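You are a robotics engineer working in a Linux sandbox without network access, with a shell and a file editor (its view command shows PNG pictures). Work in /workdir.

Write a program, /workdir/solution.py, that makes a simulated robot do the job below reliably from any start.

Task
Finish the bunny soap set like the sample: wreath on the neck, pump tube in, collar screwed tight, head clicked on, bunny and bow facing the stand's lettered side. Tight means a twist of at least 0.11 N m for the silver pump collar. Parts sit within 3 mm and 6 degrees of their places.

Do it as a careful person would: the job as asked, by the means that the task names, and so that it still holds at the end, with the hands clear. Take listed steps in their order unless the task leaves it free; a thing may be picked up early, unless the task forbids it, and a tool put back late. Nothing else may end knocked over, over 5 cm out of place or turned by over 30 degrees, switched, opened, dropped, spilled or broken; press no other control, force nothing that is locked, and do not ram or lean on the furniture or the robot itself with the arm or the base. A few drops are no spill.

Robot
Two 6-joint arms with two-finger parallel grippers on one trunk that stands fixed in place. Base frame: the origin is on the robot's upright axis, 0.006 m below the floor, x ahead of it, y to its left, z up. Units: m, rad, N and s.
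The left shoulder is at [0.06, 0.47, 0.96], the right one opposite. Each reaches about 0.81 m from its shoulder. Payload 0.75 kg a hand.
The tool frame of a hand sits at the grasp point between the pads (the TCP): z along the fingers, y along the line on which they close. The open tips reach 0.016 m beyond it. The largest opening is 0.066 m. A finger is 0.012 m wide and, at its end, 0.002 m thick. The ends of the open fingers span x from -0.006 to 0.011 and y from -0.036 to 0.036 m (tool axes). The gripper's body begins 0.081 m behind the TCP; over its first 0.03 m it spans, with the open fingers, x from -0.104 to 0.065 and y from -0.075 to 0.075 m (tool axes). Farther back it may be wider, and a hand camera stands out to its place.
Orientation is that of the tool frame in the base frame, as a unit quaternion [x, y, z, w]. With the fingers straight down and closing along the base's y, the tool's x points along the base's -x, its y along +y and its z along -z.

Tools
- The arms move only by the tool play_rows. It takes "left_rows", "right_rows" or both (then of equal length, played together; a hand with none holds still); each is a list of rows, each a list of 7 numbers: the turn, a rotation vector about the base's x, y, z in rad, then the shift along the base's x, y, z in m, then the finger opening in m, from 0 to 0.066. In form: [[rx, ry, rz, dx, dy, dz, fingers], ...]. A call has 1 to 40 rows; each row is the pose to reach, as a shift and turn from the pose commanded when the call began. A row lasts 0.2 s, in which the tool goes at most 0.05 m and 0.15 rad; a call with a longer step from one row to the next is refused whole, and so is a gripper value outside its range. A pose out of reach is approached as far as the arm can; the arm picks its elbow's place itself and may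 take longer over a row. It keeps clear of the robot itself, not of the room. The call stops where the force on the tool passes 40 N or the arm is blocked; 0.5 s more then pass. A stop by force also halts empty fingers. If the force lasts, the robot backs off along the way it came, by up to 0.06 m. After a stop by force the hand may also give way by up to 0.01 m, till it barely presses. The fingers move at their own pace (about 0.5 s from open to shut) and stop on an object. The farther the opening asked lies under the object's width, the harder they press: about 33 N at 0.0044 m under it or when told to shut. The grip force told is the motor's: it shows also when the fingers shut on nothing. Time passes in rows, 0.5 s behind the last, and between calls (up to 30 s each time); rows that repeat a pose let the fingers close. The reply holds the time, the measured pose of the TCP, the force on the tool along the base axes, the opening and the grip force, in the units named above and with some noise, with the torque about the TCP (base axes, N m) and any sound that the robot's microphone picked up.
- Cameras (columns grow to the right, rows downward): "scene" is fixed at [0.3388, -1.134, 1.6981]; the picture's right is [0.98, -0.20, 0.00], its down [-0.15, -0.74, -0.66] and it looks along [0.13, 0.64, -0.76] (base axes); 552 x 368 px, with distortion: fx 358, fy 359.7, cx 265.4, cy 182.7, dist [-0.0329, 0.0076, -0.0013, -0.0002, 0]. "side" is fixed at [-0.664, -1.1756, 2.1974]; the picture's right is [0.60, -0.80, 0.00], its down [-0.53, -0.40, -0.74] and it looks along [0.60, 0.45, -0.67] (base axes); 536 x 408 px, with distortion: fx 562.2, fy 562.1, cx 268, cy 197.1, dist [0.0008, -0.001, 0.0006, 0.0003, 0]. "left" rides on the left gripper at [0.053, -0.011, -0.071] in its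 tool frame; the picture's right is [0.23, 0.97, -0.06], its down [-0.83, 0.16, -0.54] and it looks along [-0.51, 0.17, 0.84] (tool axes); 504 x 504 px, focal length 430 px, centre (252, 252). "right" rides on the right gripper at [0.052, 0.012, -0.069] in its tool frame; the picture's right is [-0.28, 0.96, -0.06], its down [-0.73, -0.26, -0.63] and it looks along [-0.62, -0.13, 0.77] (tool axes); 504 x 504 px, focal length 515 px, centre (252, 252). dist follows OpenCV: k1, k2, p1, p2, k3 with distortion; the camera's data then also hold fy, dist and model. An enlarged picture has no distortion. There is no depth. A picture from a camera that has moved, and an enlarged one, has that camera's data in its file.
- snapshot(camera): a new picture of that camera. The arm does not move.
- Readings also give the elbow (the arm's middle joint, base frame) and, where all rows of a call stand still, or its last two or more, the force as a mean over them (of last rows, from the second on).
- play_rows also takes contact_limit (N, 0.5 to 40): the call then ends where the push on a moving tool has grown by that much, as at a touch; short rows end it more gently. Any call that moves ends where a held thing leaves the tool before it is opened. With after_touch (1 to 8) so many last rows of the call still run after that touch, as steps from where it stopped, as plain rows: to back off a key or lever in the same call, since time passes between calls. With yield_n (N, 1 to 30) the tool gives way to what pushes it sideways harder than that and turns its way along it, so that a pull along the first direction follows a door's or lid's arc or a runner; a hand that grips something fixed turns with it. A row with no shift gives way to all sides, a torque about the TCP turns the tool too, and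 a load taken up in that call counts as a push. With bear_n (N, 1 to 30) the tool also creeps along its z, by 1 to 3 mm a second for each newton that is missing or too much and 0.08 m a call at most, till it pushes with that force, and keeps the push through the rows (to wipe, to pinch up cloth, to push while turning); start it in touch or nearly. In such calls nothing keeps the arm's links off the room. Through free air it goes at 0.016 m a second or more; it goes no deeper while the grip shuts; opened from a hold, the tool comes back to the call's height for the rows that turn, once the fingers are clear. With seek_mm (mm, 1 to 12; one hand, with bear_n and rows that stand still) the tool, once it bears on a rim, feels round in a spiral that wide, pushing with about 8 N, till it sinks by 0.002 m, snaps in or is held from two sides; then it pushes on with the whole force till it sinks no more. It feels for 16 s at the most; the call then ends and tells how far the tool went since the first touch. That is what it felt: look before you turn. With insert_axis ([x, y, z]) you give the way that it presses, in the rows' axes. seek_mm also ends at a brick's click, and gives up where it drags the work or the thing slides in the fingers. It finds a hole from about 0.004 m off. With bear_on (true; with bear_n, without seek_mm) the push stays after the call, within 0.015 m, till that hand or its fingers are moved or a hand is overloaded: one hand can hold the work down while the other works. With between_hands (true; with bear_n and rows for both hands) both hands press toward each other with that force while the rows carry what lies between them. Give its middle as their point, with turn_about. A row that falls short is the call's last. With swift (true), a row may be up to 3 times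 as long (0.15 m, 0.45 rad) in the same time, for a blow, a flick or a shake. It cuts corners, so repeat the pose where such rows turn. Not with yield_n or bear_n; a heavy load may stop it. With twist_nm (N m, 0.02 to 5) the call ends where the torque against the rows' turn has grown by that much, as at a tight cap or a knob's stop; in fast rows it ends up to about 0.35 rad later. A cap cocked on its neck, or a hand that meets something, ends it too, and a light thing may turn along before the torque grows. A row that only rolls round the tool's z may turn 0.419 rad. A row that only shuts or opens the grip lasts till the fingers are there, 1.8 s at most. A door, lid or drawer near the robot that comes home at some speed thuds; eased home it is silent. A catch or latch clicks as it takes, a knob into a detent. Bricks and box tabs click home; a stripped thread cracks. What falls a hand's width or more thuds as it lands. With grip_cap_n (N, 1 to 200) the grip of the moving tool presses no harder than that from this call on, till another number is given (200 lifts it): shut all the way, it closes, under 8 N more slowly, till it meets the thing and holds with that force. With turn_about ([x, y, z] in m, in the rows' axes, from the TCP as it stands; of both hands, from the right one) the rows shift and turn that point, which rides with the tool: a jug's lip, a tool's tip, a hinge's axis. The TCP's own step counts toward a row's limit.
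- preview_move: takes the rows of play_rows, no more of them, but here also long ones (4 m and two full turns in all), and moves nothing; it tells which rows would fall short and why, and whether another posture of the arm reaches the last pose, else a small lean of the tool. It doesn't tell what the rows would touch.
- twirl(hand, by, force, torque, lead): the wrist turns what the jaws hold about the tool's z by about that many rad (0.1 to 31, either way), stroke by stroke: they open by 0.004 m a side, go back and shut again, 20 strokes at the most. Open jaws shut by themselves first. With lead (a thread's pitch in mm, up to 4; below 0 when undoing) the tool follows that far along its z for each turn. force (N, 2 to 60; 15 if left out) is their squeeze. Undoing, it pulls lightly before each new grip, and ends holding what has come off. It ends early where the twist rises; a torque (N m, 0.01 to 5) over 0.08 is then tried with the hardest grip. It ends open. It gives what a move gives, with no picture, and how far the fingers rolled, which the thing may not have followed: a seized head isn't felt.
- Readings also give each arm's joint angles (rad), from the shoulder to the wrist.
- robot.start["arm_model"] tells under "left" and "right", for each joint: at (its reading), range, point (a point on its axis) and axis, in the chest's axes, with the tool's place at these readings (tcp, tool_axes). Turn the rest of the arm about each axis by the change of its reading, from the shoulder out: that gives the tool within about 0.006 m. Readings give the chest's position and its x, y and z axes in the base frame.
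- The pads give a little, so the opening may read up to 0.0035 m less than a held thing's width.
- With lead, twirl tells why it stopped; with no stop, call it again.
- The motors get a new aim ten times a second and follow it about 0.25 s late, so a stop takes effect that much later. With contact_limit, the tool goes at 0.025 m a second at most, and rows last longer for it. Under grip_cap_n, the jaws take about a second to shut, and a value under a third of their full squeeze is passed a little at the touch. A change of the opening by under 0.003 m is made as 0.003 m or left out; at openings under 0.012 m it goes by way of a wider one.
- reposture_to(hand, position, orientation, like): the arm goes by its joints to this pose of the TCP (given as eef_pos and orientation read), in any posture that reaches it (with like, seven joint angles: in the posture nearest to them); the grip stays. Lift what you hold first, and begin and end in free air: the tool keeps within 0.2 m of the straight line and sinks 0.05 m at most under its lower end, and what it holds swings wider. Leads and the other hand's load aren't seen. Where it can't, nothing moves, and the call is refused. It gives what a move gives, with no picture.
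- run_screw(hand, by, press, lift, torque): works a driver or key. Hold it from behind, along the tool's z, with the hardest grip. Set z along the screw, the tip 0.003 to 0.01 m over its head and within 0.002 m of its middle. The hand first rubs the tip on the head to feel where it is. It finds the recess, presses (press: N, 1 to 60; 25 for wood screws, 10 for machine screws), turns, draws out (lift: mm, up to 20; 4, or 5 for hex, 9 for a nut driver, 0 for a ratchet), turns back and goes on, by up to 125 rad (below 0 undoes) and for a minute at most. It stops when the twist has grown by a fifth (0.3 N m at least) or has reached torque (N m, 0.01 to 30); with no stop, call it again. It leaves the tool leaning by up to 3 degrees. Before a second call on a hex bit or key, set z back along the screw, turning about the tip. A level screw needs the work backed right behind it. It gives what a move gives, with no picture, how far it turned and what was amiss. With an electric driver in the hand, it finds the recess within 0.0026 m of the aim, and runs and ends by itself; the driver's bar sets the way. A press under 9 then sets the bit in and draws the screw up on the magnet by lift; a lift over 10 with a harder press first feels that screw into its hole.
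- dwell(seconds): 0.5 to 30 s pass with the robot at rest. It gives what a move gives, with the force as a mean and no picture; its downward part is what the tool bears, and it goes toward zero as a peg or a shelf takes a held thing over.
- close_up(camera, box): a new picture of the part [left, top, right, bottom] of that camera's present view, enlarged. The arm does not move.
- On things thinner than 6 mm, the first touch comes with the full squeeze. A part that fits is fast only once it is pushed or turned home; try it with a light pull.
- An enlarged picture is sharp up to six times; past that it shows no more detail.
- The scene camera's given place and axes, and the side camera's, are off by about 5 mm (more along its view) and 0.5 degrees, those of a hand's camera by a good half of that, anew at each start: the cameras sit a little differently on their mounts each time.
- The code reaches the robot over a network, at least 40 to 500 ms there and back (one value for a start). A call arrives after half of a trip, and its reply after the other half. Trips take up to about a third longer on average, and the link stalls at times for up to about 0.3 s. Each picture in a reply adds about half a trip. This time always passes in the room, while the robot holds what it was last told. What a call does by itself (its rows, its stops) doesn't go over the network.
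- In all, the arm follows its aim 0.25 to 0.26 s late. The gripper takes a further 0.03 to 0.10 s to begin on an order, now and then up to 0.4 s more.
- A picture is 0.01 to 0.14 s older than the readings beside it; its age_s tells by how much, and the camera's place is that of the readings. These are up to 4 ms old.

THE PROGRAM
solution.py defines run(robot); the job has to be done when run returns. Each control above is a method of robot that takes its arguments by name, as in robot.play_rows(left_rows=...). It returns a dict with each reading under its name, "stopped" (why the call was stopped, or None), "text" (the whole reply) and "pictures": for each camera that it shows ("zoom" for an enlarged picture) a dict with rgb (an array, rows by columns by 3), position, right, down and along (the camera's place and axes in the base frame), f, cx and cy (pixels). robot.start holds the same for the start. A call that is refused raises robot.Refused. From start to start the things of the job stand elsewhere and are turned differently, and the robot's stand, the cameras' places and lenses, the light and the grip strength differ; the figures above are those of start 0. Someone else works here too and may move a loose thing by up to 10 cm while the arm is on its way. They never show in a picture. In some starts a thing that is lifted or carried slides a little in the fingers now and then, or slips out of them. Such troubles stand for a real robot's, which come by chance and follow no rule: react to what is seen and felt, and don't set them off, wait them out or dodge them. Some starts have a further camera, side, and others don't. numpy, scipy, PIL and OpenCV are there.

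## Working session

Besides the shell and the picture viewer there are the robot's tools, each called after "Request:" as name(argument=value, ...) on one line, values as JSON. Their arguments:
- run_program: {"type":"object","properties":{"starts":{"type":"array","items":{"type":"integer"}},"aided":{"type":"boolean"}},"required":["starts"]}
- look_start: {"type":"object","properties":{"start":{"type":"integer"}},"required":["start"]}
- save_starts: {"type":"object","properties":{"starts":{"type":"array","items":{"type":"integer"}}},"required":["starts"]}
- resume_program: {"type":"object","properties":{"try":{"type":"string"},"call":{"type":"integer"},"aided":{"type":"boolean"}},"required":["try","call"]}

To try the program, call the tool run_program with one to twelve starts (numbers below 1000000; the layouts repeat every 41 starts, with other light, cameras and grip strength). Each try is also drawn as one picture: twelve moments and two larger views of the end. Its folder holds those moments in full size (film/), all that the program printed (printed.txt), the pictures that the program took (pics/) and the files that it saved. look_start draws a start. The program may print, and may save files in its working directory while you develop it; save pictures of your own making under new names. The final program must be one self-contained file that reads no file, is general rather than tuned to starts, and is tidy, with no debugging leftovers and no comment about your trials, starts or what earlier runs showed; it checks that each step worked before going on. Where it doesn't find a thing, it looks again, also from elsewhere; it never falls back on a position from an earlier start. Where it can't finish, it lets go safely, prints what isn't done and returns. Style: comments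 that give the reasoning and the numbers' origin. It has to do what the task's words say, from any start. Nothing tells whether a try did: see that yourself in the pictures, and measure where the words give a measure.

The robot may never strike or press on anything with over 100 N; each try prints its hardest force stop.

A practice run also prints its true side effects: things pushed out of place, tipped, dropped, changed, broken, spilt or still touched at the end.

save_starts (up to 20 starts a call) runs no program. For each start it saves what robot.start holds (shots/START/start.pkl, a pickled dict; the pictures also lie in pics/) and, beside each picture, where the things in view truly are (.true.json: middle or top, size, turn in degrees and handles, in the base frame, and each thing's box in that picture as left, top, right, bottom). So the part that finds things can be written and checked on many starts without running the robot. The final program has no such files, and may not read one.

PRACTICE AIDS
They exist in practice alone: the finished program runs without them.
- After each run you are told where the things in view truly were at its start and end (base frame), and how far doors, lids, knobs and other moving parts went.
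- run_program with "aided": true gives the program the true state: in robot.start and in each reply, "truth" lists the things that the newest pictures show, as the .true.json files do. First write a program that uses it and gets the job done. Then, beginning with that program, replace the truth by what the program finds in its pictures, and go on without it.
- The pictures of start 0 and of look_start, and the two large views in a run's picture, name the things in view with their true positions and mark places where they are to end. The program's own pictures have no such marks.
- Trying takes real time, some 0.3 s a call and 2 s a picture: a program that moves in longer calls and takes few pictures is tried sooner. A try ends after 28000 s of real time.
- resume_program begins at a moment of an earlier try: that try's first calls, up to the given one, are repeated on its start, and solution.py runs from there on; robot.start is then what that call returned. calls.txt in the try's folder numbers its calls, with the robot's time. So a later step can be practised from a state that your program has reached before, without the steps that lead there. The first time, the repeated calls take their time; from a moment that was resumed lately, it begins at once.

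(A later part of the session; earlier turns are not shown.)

```bash
cd /workdir && wc -l src/*.py && cat b.sh y1.py dev.py
```

```text
  221 src/a_geom.py
  116 src/b_parts.py
   69 src/c_kin.py
  162 src/d_belief.py
  306 src/e_vision.py
  337 src/f_motion.py
  216 src/g_plan.py
  133 src/h_scout.py
  333 src/i_job.py
 1893 total
#!/bin/bash
cat src/[a-z]_*.py dev.py ${1:-y1.py} > solution.py && python3 -m py_compile solution.py
@harness
def run(robot):
    job = Job(robot); aided_survey(job)
    for title, step in job.steps():
        if not job.attempt(title, step): break
    for a in job.arms.values(): a.park()


# ---- development harness ----
import pickle, time, traceback, os
np.set_printoptions(precision=1, suppress=True, linewidth=200)
DEV = dict(n=0, log=[], fits=[], f=None)
def say(*a):
    if DEV['f'] is None: DEV['f'] = open('dev.txt', 'w')
    print(DEV['n'], *a, file=DEV['f'], flush=True)
class Spy:
    def __init__(s, r): s.r = r; s.start = r.start; s.Refused = r.Refused
    def __getattr__(s, name):
        def f(**k):
            r = getattr(s.r, name)(**k); DEV['n'] += 1
            DEV['log'].append((name, k, {a: b for a, b in r.items()}))
            if 'truth' in r and r['truth']: DEV['truth'] = r['truth']
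            if 'left_eef_pos' in r:
                h = DEV['h'] = k.get('hand') or ('left' if 'left_rows' in k else 'right' if 'right_rows' in k else DEV.get('h', 'left'))
                extra = {a: b for a, b in r.items() if not a.startswith(('left_', 'right_', 'chest')) and 'allow a turn' not in a and not a.startswith(('stopped in', 'head pan')) and a not in ('text', 'pictures', 'time', 'truth') and b is not None}
                say('!' if extra or name != 'play_rows' else '.', h[0], np.array(r[h + '_eef_pos']) * 1e3, 'F', *np.round(r[h + '_contact_force']).astype(int), 'T', r[h + '_wrist_torque'][2], 'o', round(r[h + '_opening'] * 1e3, 1), round(r[h + '_gripper_force']), {a: b for a, b in k.items() if 'rows' not in a} or '', extra or '')
            return r
        return f
_match = Sighting.match
def _m(s, p, C):
    r = _match(s, p, C); name = next((n for n in SHAPES if SHAPES[n] is s.shape), 'other')
    if not DEV.get('quiet'):
        if r: say('fit', name, f'{r[0]:.2f} chi {r[1] @ inv(C) @ r[1]:.0f} {norm(r[1][:3]) / DEG:.1f}d {norm(r[1][3:6]) * 1e3:.1f}mm')
        o = s.outline(200, r[1]) if r else s.outline(200)
        DEV['fits'].append((DEV['n'], name, r and r[0], cv2.imencode('.jpg', p.rgb[:, :, ::-1])[1], s.project(p, o)[0], s.project(p, o, r[1])[0] if r else None))
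    return r
Sighting.match = _m
def true_poses(truth, B):
    O = {}
    for t in truth:
        nm = {'set': 'sample'}.get(t['name'].split()[-1], t['name'].split()[-1])
        if nm in BULK and t['name'] not in ('soap dispenser bottle', 'paint bottle'):
            O[nm] = pose(np.r_[t['centre'][:2], B.table], [0, 0, t['yaw'] * DEG]) @ pose(np.array({'head': [-14.75, 0, 0], 'bow': [0, 3.4, 0], 'tube': [0, 0, 120]}.get(nm, [0, 0, 0])) * B.mm)
    return O
def tell(*names):
    for t in DEV.get('truth', []):
        if t['name'].split()[-1] in names and t['name'] not in ('soap dispenser bottle', 'paint bottle'): say('   TRUE', *[v for k, v in t.items() if k != 'size'])
def checkpoint(job, tag):
    say('CHECKPOINT', tag)
    plain = lambda o: {k: v for k, v in vars(o).items() if k not in ('robot', 'belief', 'postures', 'eyes', 'arms', 'scout', 'planner', 'held')}
    pickle.dump(dict(n=DEV['n'], B=plain(job.belief), arms={s: plain(a) for s, a in job.arms.items()}, start=job.robot.start, job=plain(job), planner=plain(job.planner), scout=plain(job.scout)), open(f'cp_{tag}.pkl', 'wb'))
def restore(robot, path, cls):
    d = pickle.load(open(path, 'rb')); now = robot.start; robot.start = d['start']; job = cls(robot); DEV['n'] = d['n']
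    vars(job.belief).update(d['B']); vars(job).update(d['job']); vars(job.planner).update(d['planner']); vars(job.scout).update(d['scout'])
    if 'left_eef_pos' not in now: now = robot.dwell(seconds=.5)
    job.belief.postures = {s: Posture(now, s) for s in SIGN}
    for s, a in job.arms.items(): vars(a).update(d['arms'][s])
    return job
def brief(a):
    if isinstance(a, Arm): return a.side
    if isinstance(a, Move): return f'{a.side}/h{a.heading * 15}/p{PITCHES[a.pitch] / DEG:.0f}/t{a.turn * 15}/c{a.cost:.1f}'
    if isinstance(a, Target): return a.onto or str(a.at()[:2, 3] * 1e3)
    if isinstance(a, (float, np.floating)): return f'{a:.4g}'
    if isinstance(a, (tuple, list)): return '(' + ' '.join(map(brief, a)) + ')'
    if isinstance(a, np.ndarray): return str((a[:3, 3] if a.ndim == 2 else a) * 1e3)
    return '' if callable(a) else str(a)
def trace(cls, *names, before=True):
    for n in names:
        def w(s, *a, _f=getattr(cls, n), _n=n, **k):
            if before: say('>', _n, brief(a))
            r = _f(s, *a, **k)
            if not before: say('<', _n, brief(a), '=', brief(r))
            return r
        setattr(cls, n, w)
trace(Job, 'pick', 'place', 'release', 'hold_bottle', 'stroke', 'recover'); trace(Job, 'error', before=False); trace(Planner, 'choose', 'bench', before=False)
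trace(Arm, 'sink', before=False)
_trim, _glide, _sink = Arm.trim, Arm.glide, Arm.sink
def lat(s, goal): return norm(apart(s.pose @ pose(DEV['pt']), goal @ pose(DEV['pt']))[3:5]) * 1e3
def _t(s, goal, point=TIPS, *a):
    DEV['pt'] = point; n = DEV['n']; e = lat(s, goal); r = _trim(s, goal, point, *a); say(f'trim {e:.1f} {DEV["n"] - n} {lat(s, goal):.1f} q3 {s.q[2]:.2f}'); return r
def _g(s, goal, *a, **k):
    r = _glide(s, goal, *a, **k)
    if k.get('step') == .003: say(f'step {lat(s, goal):.1f} {(s.pose[2, 3] - goal[2, 3]) * 1e3:.1f}')
    return r
Arm.trim, Arm.glide = _t, _g
trace(Eyes, 'bunny', before=False); trace(Scout, 'view', before=False)
def short(t):
    nm = {'set': 'sample'}.get(t['name'].split()[-1], t['name'].split()[-1])
    return nm if nm in BULK and t['name'] not in ('soap dispenser bottle', 'paint bottle') else None
_attempt = Job.attempt
def _a(s, title, step):
    checkpoint(s, title.replace(' ', '_').replace("'", '')[:14]); r = _attempt(s, title, step)
    say('DONE' if r else 'FAILED', title, *[(short(t), *t['centre'][:2], t['foot_top_z'][0], t['yaw'], t['tilt']) for t in DEV.get('truth', []) if short(t) and (short(t) in title or short(t) == 'bottle')])
    return r
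Job.attempt = _a
def aided_survey(job):
    job.scout.missing = {}
    B = job.belief
    for n, T in true_poses(job.robot.start['truth'], B).items():
        B.put_on_table(n, T, spread(2 * (n == 'tube'), 2, 1, 2 * (n == 'tube'))); B.ground = np.vstack([B.ground, moved(T, bulk_points(n) * B.mm)[:, :2]])
    for h in ('right', 'left'):
        arm = job.arms[h]; P = np.array([.4, -SIGN[h] * .1, .78]); job.arms[OTHER[h]].park()
        for dy, pitch in ((0, -.1), (-.7 * SIGN[h], .05)):
            eye = B.mount(h)[:3, 3]; arm.travel(pose(P) @ leaning(arm.heading(P) + dy, pitch) @ pose(-eye - unit(TIPS - eye) * .38)); p = job.eyes.take(h); job.eyes.measure_fingers(p)
            for n in SHAPES: job.eyes.measure(p, n)
            for n in ('stand', 'bottle', 'tube'): job.eyes.look(h, n)
def harness(main):
    def run(robot):
        t = time.time(); c = time.process_time()
        try: main(Spy(robot))
        except BaseException: say(traceback.format_exc()); print(traceback.format_exc()[-900:])
        pickle.dump(dict(start=robot.start, log=DEV['log']), open('log.pkl', 'wb')); pickle.dump(DEV['fits'], open('fits.pkl', 'wb'))
        say('wall', time.time() - t, 'cpu', time.process_time() - c)
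    return run
```

```bash
cd /workdir && cat src/a_*.py src/b_*.py src/d_*.py
```

```text
import itertools
from collections import namedtuple
from functools import cached_property

import cv2
import numpy as np
from scipy.interpolate import PchipInterpolator
from scipy.linalg import block_diag
from scipy.spatial import ConvexHull, KDTree
from scipy.spatial.transform import Rotation

MM = 1e-3
DEG = np.pi / 180
UP = np.array([0., 0., 1.])
inv, norm = np.linalg.inv, np.linalg.norm


# ----------------------------------------------------------------------------------------------
# Poses (4 x 4 matrices)
# ----------------------------------------------------------------------------------------------

def rot(vector):
    return cv2.Rodrigues(np.array(vector, float))[0]


def rotvec(R):
    axis = np.array([R[2, 1] - R[1, 2], R[0, 2] - R[2, 0], R[1, 0] - R[0, 1]]) / 2
    sin, cos = norm(axis), (R[0, 0] + R[1, 1] + R[2, 2] - 1) / 2
    if sin < 1e-6:
        return axis if cos > 0 else cv2.Rodrigues(np.array(R[:3, :3]))[0].ravel()
    return axis * np.arctan2(sin, cos) / sin


def pose(at=(0, 0, 0), turn=(0, 0, 0)):
    """`turn` is a rotation vector or a matrix."""
    T = np.eye(4)
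    T[:3, :3] = turn if np.ndim(turn) == 2 else rot(turn)
    T[:3, 3] = at
    return T


def about_z(angle):
    return pose(turn=(0, 0, angle))


def about_y(angle):
    return pose(turn=(0, angle, 0))


def raised(T, height):
    return pose(UP * height) @ T


def moved(T, points):
    return np.asarray(points) @ T[:3, :3].T + T[:3, 3]


def wrap(angle, period=2 * np.pi):
    return (angle + period / 2) % period - period / 2


def yaw_of(T):
    return np.arctan2(T[1, 0] - T[0, 1], T[0, 0] + T[1, 1])


def tilt_of(T):
    return np.arccos(np.clip(T[2, 2], -1, 1))


def unit(v):
    return v / np.maximum(norm(v, axis=-1, keepdims=True), 1e-12)


def swing(a, b):
    """The smallest rotation that takes direction a to direction b."""
    axis = np.cross(a, b)
    return rot(unit(axis) * np.arctan2(norm(axis), np.dot(a, b)))


def apart(A, B):
    """Turn and shift that lead from pose A to pose B, in the axes both are given in."""
    return np.r_[rotvec(B[:3, :3] @ A[:3, :3].T), B[:3, 3] - A[:3, 3]]


def stepped(T, step):
    return pose(T[:3, 3] + step[3:], rot(step[:3]) @ T[:3, :3])


# ----------------------------------------------------------------------------------------------
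# Shapes, in mm at nominal size: origin in the middle of the foot, z up, the front toward -y
# ----------------------------------------------------------------------------------------------

def ring(r, z, x=0., y=0., ry=None):
    t = np.linspace(0, 2 * np.pi, 73)
    return np.c_[x + r * np.cos(t), y + (ry or r) * np.sin(t), np.full(len(t), z)]


def rounded(half_x, half_y, r, z):
    t = np.linspace(0, np.pi / 2, 10)
    arcs = [np.c_[sx * (half_x - r) + r * np.cos(t + k * np.pi / 2),
                  sy * (half_y - r) + r * np.sin(t + k * np.pi / 2), np.full(len(t), z)]
            for k, (sx, sy) in enumerate([(1, 1), (-1, 1), (-1, -1), (1, -1)])]
    return np.vstack(arcs + [arcs[0][:1]])


def smooth(profile):
    r, z = np.transpose(profile)
    fine = np.interp(np.arange(0, len(z) - .99, 1 / 3), np.arange(len(z)), z)
    return np.c_[PchipInterpolator(z, r)(fine), fine]


SKIN = 0.2  # mm: an edge lies on its solid, and must not count as hidden by it


class Turned:
    """A convex solid of revolution from (radius, height) pairs; may be bored or oval."""

    def __init__(self, profile, bore=0., oval=1.):
        self.r, self.z = np.array(profile, float).T
        self.bore, self.oval = bore, oval
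        self.points = np.vstack([ring(r, z, ry=r * oval) for r, z in profile])

    def holds(self, points):
        x, y, z = np.moveaxis(points, -1, 0)
        r = np.hypot(x, y / self.oval)
        within = r < np.interp(z, self.z, self.r, 0, 0) - SKIN
        return within & (r > self.bore + SKIN) if self.bore else within


class Block:
    def __init__(self, half_x, half_y, bottom, top, r=1.):
        self.core, self.r, self.z = np.array([half_x - r, half_y - r]), r, (bottom, top)
        self.points = np.vstack([rounded(half_x, half_y, r, z) for z in self.z])

    def holds(self, points):
        out = norm(np.maximum(abs(points[..., :2]) - self.core, 0), axis=-1)
        return (out < self.r - SKIN) & (points[..., 2] > self.z[0]) & (points[..., 2] < self.z[1])


class Hull:
    """The convex solid round some points."""

    def __init__(self, *points):
        self.points = np.vstack(points)
        self.faces = np.unique(ConvexHull(self.points).equations.round(3), axis=0)

    def holds(self, points):
        return (points @ self.faces[:, :3].T + self.faces[:, 3]).max(-1) < -SKIN


class Placed:
    """A solid at another pose."""

    def __init__(self, solid, place):
        self.solid, self.back, self.points = solid, inv(place), moved(place, solid.points)

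    def holds(self, points):
        return self.solid.holds(moved(self.back, points))


class Shape:
    """Solids (their outlines show, and they hide what is behind) and sharp edges, each with a
    weight: 1 where the contrast is dependable, less where it comes and goes with the light."""

    def __init__(self, solids, edges=()):
        self.solids, self.edges = solids, edges
        self.spheres = [(s, *self.sphere(s.points)) for s, _ in solids]
        self.curves = [(s.points, w, True) for s, w in solids if w]
        self.curves += [(np.array(e, float), w, False) for e, w in edges]
        points = np.vstack([points for points, _, _ in self.curves])
        (self.middle, self.radius), self.top = self.sphere(points), points[:, 2].max()

    @staticmethod
    def sphere(points):
        middle = (points.min(0) + points.max(0)) / 2
        return middle, norm(points - middle, axis=1).max()

    @classmethod
    def joined(cls, *parts):
        """One shape out of (shape, pose) pairs."""
        return cls([(Placed(s, T), w) for shape, T in parts for s, w in shape.solids],
                   [(moved(T, e), w) for shape, T in parts for e, w in shape.edges])

    def outline(self, eye, count):
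        """About `count` points, evenly spread as seen from `eye`: places, tangents, weights."""
        toward = unit(self.middle - eye)
        side = unit(np.cross(toward, [.31, .77, .01]))
        axes = np.c_[side, np.cross(toward, side), toward]
        paths = []
        for points, weight, is_solid in self.curves:
            seen = (points - eye) @ axes
            flat = seen[:, :2] / np.maximum(seen[:, 2:], 1.)
            order = np.arange(len(points))
            if is_solid:
                order = cv2.convexHull(np.float32(flat * 1e3), returnPoints=False).ravel()
                order = np.r_[order, order[0]]
            run = np.r_[0, np.cumsum(norm(np.diff(flat[order], axis=0), axis=1) + 1e-12)]
            paths.append((points[order], run, weight))
        step = sum(run[-1] for _, run, _ in paths) / count
        rows = []
        for points, run, weight in paths:
            at = np.arange(step / 2, run[-1], step)
            k = np.searchsorted(run, at) - 1
            tangent = points[k + 1] - points[k]
            share = (at - run[k]) / (run[k + 1] - run[k])
            rows.append(np.c_[points[k] + tangent * share[:, None], tangent, 0 * at + weight])
        rows = np.vstack(rows)
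        return rows[:, :3], rows[:, 3:6], rows[:, 6]

    def hides(self, points, eye):
        hidden = np.zeros(len(points), bool)
        ray = unit(eye - points)
        for solid, middle, radius in self.spheres:
            along = np.sum((middle - points) * ray, 1)
            chord = np.sqrt(np.maximum(radius ** 2 - np.sum((middle - points) ** 2, 1) + along ** 2, 0))
            near, far = np.maximum(along - chord, .3), along + chord
            test = (far > near) & ~hidden
            if test.any():
                t = near[test, None] + (far - near)[test, None] * np.linspace(0, 1, 36) ** 1.6
                hidden[test] = solid.holds(points[test, None] + ray[test, None] * t[..., None]).any(1)
        return hidden


# ----------------------------------------------------------------------------------------------
# The parts of this kind of set. The measures are photogrammetric, in mm at nominal size; one
# common factor, found in the pictures, gives the size of the set at hand.
# ----------------------------------------------------------------------------------------------

BELLY = smooth([(18.2, 18), (23.1, 26), (26.3, 34), (28.8, 42), (29.35, 50), (28.7, 62), (27.4, 75),
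                (26.6, 86)])
ROSE = Turned([(1.5, 3.3), (3.6, 4.2), (5, 5.7), (5.5, 7.6), (5, 9.4), (3.6, 10.9), (1.5, 11.8)])
# The bunny's outline on the unrolled belly: mm round from the front, and height.
BUNNY = np.array([(-10.4, 53), (-8.4, 54.4), (-6, 54.8), (-7.6, 59.4), (-8, 64.8), (-11, 66), (-11.6, 68.4),
                  (-10, 73), (-7.4, 76.4), (-7.8, 79.4), (-10.6, 81.2), (-9.8, 83.8), (-5.8, 85.4),
                  (0, 84.6), (2.6, 87.8), (7, 89), (4.6, 85), (10.4, 83.8), (8.6, 82), (1.4, 81.4),
                  (1.8, 75.4), (5.6, 69.4), (8.6, 64.4), (9.2, 58.4), (11.2, 56), (9.4, 52.8), (0.6, 52),
                  (-10.4, 53)])
BOTTLE_RECESS, SOAP_RECESS = -32., 34.  # along the stand
STAND_TOP, PLINTH, NECK_TOP, HOLDER_TOP = 16., 22., 126., 120.
# As in the sample: what each part sits on, and where on it.
SEATS = {'wreath': ('bottle', (0, 0, 104)), 'tube': ('bottle', (0, 0, NECK_TOP)),
         'collar': ('bottle', (0, 0, 114.9)), 'bow': ('bottle', (0, 0, 130.9)),
         'head': ('bottle', (0, 0, 151.5)), 'soap': ('stand', (SOAP_RECESS, 0, 9.5)),
         'bottle': ('stand', (BOTTLE_RECESS, 0, 10))}


def on_belly(around, z):
    r, angle = np.interp(z, BELLY[:, 1], BELLY[:, 0]), around / 29
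    return np.stack([r * np.sin(angle), -r * np.cos(angle), z], -1)


def bow_loop(side, inner_z, outer_z):
    t = np.linspace(.15, np.pi - .15, 17)
    out = np.sin(t)
    return np.c_[side * 21.05 * out, -14 - .9 * out + 6.66 * np.cos(t) * out ** .87,
                 inner_z + (outer_z - inner_z) * out]


SHAPES = {
    'bottle': Shape(
        [(Turned(smooth([(19.8, 0), (21.8, 1.5), (22.2, 4), (21.7, 7), (20.7, 10), (18, 16)])), 1),
         (Turned(BELLY), 1),
         (Turned(smooth([(24, 88), (27.1, 91), (28.1, 94), (27.1, 97), (23.2, 100), (15.3, 103)])), 1),
         (Turned([(12.6, 103.7), (12.6, NECK_TOP)], bore=10.4), 1)],
        [(ring(12.6, NECK_TOP), .5), (ring(10.4, NECK_TOP), 1.5)]),
    'wreath': Shape(
        [(Turned([(26.5, 0), (26.5, 2)], bore=13.65), 0)]
        + [(Placed(ROSE, about_z(k * 40 * DEG) @ pose((23.74, 0, 0))), .5) for k in range(9)],
        [(ring(13.65, 2), 1), (ring(13.65, 0), .3)]),
    'tube': Shape(
        [(Turned([(12.2, 0), (12.2, 2)]), 1), (Turned([(7.4, 2), (7.4, 14.5), (5.85, 16)]), .5),
         (Turned([(3.8, 16), (3.8, 36), (2.75, 37)]), 1), (Turned([(7, -28), (7, 0)]), .3),
         (Turned([(2.5, -114), (2.5, -28)]), 1)],
        [(ring(12.2, 2), .3), (ring(7.4, 14.5), .3), (ring(3.8, 36), .3)]),
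    'collar': Shape(
        [(Turned([(16.56, 0), (16.56, 14.8), (15.34, 16)], bore=8), .3)],
        [(ring(8, 16), 1), (ring(15.34, 16), 1), (ring(16.56, 14.8), .3)]),
    'bow': Shape(
        [(Turned([(11.56, 0), (11.56, 9)], bore=8.1), 1)]
        + [(Hull(bow_loop(side, 8.7, 14), bow_loop(side, 4.4, .1)), .7) for side in (-1, 1)],
        [(ring(8.1, 9), 1), (ring(11.56, 9), 1)] + [(bow_loop(side, 8.7, 14), .5) for side in (-1, 1)]),
    'head': Shape(
        [(Turned([(11.1, 0), (11.1, 15.3), (9.5, 17.7)]), .2),
         (Placed(Turned([(2.55, 10), (2.55, 36)]), pose((0, 0, 14.9), (0, 92.4 * DEG, 0))), .6)],
        [(ring(9.5, 17.7), 1)]),
    'soap': Shape(
        [(Turned(smooth([(20, 0), (23.7, 1.5), (25.1, 4), (25, 10), (25.1, 16), (22.9, 18.5), (22, 20)]),
                 oval=.709), 1)],
        [(ring(22, 20, ry=15.6), .3)]),
    'stand': Shape(
        [(Block(70.15, 38.15, 0, STAND_TOP, 12.4), .5)],
        [(rounded(70.15, 38.15, 12.4, STAND_TOP), 1), (ring(23.3, STAND_TOP, BOTTLE_RECESS), 1),
         (ring(26.5, STAND_TOP, SOAP_RECESS, ry=19.6), 1)]),
    'holder': Shape(
        [(Block(20.1, 20.1, 4, HOLDER_TOP, .3), 1), (Block(34, 34, 0, 3.2, .3), .3)],
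        [(rounded(20.1, 20.1, .3, HOLDER_TOP), .5)]),
}
SHAPES['sample'] = Shape.joined(
    (Shape([(Block(75, 42.5, 0, PLINTH), .5)], [(rounded(75, 42.5, 1, PLINTH), .5)]), pose()),
    (SHAPES['stand'], pose((0, 0, PLINTH))), (SHAPES['soap'], pose((33.2, 0, 31))),
    (SHAPES['bottle'], pose((-33, 0, 31.7))),
    *[(SHAPES[name], pose((-33, 0, 31.7)) @ pose(SEATS[name][1])) for name in ('wreath', 'collar', 'bow', 'head')])


def drum(r, bottom, top, x=0.):
    return x, 0, r, r, r, bottom, top


# The room that each thing takes, for keeping clear of it. Boxes with rounded corners:
# middle x, y, half length, half width, corner radius, bottom, top.
BULK = {
    'bottle': [drum(22.2, 0, 26), drum(29.3, 26, 101), drum(12.6, 101, NECK_TOP)],
    'wreath': [drum(29.5, 0, 12)],
    'tube': [drum(12.2, 0, 2), drum(7.4, -30, 16), drum(3.8, -114, 37)],
    'collar': [drum(16.7, 0, 16)],
    'bow': [drum(11.6, 0, 9), (0, -14.5, 21, 4, 4, 0, 14)],
    'head': [drum(11.1, 0, 18), (22, 0, 19, 3, 3, 10, 18)],
    'soap': [(0, 0, 25, 17.7, 17.7, 0, 20)],
    'stand': [(0, 0, 70, 38, 12, 0, STAND_TOP)],
    'holder': [(0, 0, 20, 20, 1, 0, HOLDER_TOP), (0, 0, 34, 34, 1, 0, 4)],
    'sample': [(0, 0, 75, 43, 1, 0, 38), (33, 0, 25, 18, 18, 0, 51), drum(30, 0, 177, -33),
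               (-18, 0, 27, 12, 12, 0, 201)],
}


def finger(side, opening, z, extra=0.):
    """A finger's cross-section at the tool's z (mm): a wedge, 10 by 1.5 mm at its tip."""
    back = (16 - z) / 30
    return [(x, side * (opening / MM / 2 + y), z)
            for x in (-1.4 - 10.5 * back - extra, 8.6 + 5.7 * back + extra)
            for y in (2.9 * back - extra, 1.5 + min(13.8 * back, 22) + extra)]


def finger_shape(opening):
    """The outer 30 mm of both fingers. Their roots only serve to hide the cut."""
    return Shape([(Hull(finger(side, opening, a, extra), finger(side, opening, b, extra)), weight)
                  for side in (-1, 1) for a, b, extra, weight in [(16, -14, 0, 1), (-13, -40, 1, 0)]])


# ----------------------------------------------------------------------------------------------
# Where everything is: one Kalman filter for the things, the table and the arms' own errors
# ----------------------------------------------------------------------------------------------

def spread(tilt=0., turn=0., across=0., along=0.):
    """Standard deviations of a pose: degrees about x and y, about z; mm along x and y, along z."""
    return np.array([tilt * DEG, tilt * DEG, turn * DEG, across * MM, across * MM, along * MM])


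def small(step):
    return pose(step[3:], step[:3])


class Belief:
    """The fits have about 1 mm of play, while the hands lie millimetres and degrees from their
    readings. So each arm gets a shifted base, joint offsets, a shifted camera and a `flex` that
    fades as it moves on; every picture of a known part corrects these along with the part."""

    FLEX = spread(.07, .07, .25, .3)
    WORK = pose((.3, 0, .9))  # the base's error is counted about the middle of the work

    def __init__(self, start):
        self.x, self.P = np.zeros(0), np.zeros((0, 0))
        self.slots, self.parent, self.origin = {}, {}, {}
        self.ground = np.zeros((0, 2))  # outlines where parts have stood: between them is free table
        self.postures = {side: Posture(start, side) for side in SIGN}
        self.mounts = {side: inv(self.postures[side].read) @ camera_pose(start['pictures'][side])
                       for side in SIGN}
        self.add('size', [.05], 1.)
        self.add('table', [.008], .76)
        for side in SIGN:
            self.add(side + ' base', spread(.6, .5, 5, 5))
            self.add(side + ' joints', [.015, .015, .02, .045, .045, .045])
            self.add(side + ' mount', spread(.2, .2, 3.2, 3.2))
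            self.add(side + ' flex', self.FLEX)
        for name in SHAPES:
            self.add(name, spread())
            self.forget(name)

    def __getitem__(self, name):
        return self.x[self.slots[name]]

    def add(self, name, sigma, value=0.):
        self.slots[name] = slice(len(self.x), len(self.x) + len(sigma))
        self.x = np.r_[self.x, np.full(len(sigma), value)]
        self.P = block_diag(self.P, np.diag(np.square(sigma)))

    @property
    def mm(self):
        """Metres per nominal millimetre of the parts."""
        return self['size'][0] * MM

    @property
    def table(self):
        return self['table'][0]

    def up(self, height):
        return pose(UP * height * self.mm)

    def base(self, side):
        return self.WORK @ small(self[side + ' base']) @ pose(-self.WORK[:3, 3])

    def tool(self, posture):
        side = posture.side
        return (self.base(side) @ forward(side, posture.q + self[side + ' joints']) @ posture.finer
                @ small(self[side + ' flex']))

    def mount(self, side):
        return self.mounts[side] @ small(self[side + ' mount'])

    def camera(self, posture):
        return self.tool(posture) @ self.mount(posture.side)

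    def where(self, name):
        """The true pose of a thing, of a hand ('left', 'right') or of the room (None)."""
        if name is None:
            return np.eye(4)
        if name in SIGN:
            return self.tool(self.postures[name])
        return self.where(self.parent[name]) @ self.origin[name] @ small(self[name])

    def between(self, frame, name):
        return inv(self.where(frame)) @ self.where(name)

    def riders(self, name):
        """All that rides on a thing or in a hand."""
        direct = [other for other, parent in self.parent.items() if parent == name]
        return direct + [rider for other in direct for rider in self.riders(other)]

    def family(self, name):
        return [name] + self.riders(name)

    def read(self, reply):
        for side in SIGN:
            before, self.postures[side] = self.postures[side], Posture(reply, side)
            keep = np.exp(-norm((self.postures[side].q - before.q) * [1, 1, 1, 1, 1, .4]))
            slot = self.slots[side + ' flex']
            self.x[slot] *= keep
            self.P[slot] *= keep
            self.P[:, slot] *= keep
            self.P[slot, slot] += np.diag(self.FLEX ** 2) * (1 - keep ** 2)

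    def slope(self, function):
        """How function() changes with the state."""
        value, x, columns = function(), self.x, []
        for step in np.eye(len(x)) * 1e-6:
            self.x = x + step
            columns.append((function() - value) / 1e-6)
        self.x = x
        return np.transpose(columns)

    def put(self, name, parent, function, sigma=spread()):
        """From now on `name` rides on `parent`, at the pose function(), give or take sigma."""
        T, slot = function(), self.slots[name]
        F = np.eye(len(self.x))
        F[slot] = self.slope(lambda: apart(np.eye(4), inv(T) @ function()))
        self.P = F @ self.P @ F.T
        self.x[slot], self.parent[name], self.origin[name] = 0, parent, T
        self.loosen(name, sigma)

    def hand_over(self, name, parent, sigma=spread()):
        self.put(name, parent, lambda: self.between(parent, name), sigma)

    def put_on_table(self, name, T, sigma):
        height = (T[2, 3] - self.table) / self.mm
        self.put(name, None, lambda: pose((*T[:2, 3], self.table + height * self.mm), T[:3, :3]), sigma)

    def turn_axes(self, name, angle):
        """A round thing's front turns out to lie elsewhere. What rides on it stays where it is."""
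        for rider in [other for other, parent in self.parent.items() if parent == name]:
            self.put(rider, name, lambda: about_z(-angle) @ self.between(name, rider))
        self.put(name, self.parent[name], lambda: self.between(self.parent[name], name) @ about_z(angle))

    def loosen(self, name, sigma, about=None):
        """The thing may have moved by sigma, in its own axes or those of the pose `about`."""
        A = np.eye(4) if about is None else inv(self.where(name)) @ about
        R, slot = A[:3, :3], self.slots[name]
        G = np.block([[R, 0 * R], [np.cross(A[:3, 3], R.T).T, R]]) * sigma
        self.P[slot, slot] += G @ G.T

    def forget(self, name):
        """What has not been found is kept behind the robot, where it is in nobody's way or view."""
        self.put(name, None, lambda: pose((-2, 0, 2)))

    def correct(self, slope, before, change, after):
        """Something with this slope and the covariance `before` was found off by `change`, and is
        now known with the covariance `after`."""
        gain = np.linalg.solve(before, slope @ self.P).T
        self.x = self.x + gain @ change
        self.P = self.P - gain @ (before - after) @ gain.T
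        self.P = (self.P + self.P.T) / 2

    def settle(self, function, sigma):
        """function() is known to be zero, give or take sigma."""
        slope, noise = self.slope(function), np.diag(np.square(sigma))
        self.correct(slope, slope @ self.P @ slope.T + noise, -function(), 0 * noise)

    def doubt(self, function):
        slope = self.slope(function)
        return np.sqrt(np.diag(slope @ self.P @ slope.T))
```

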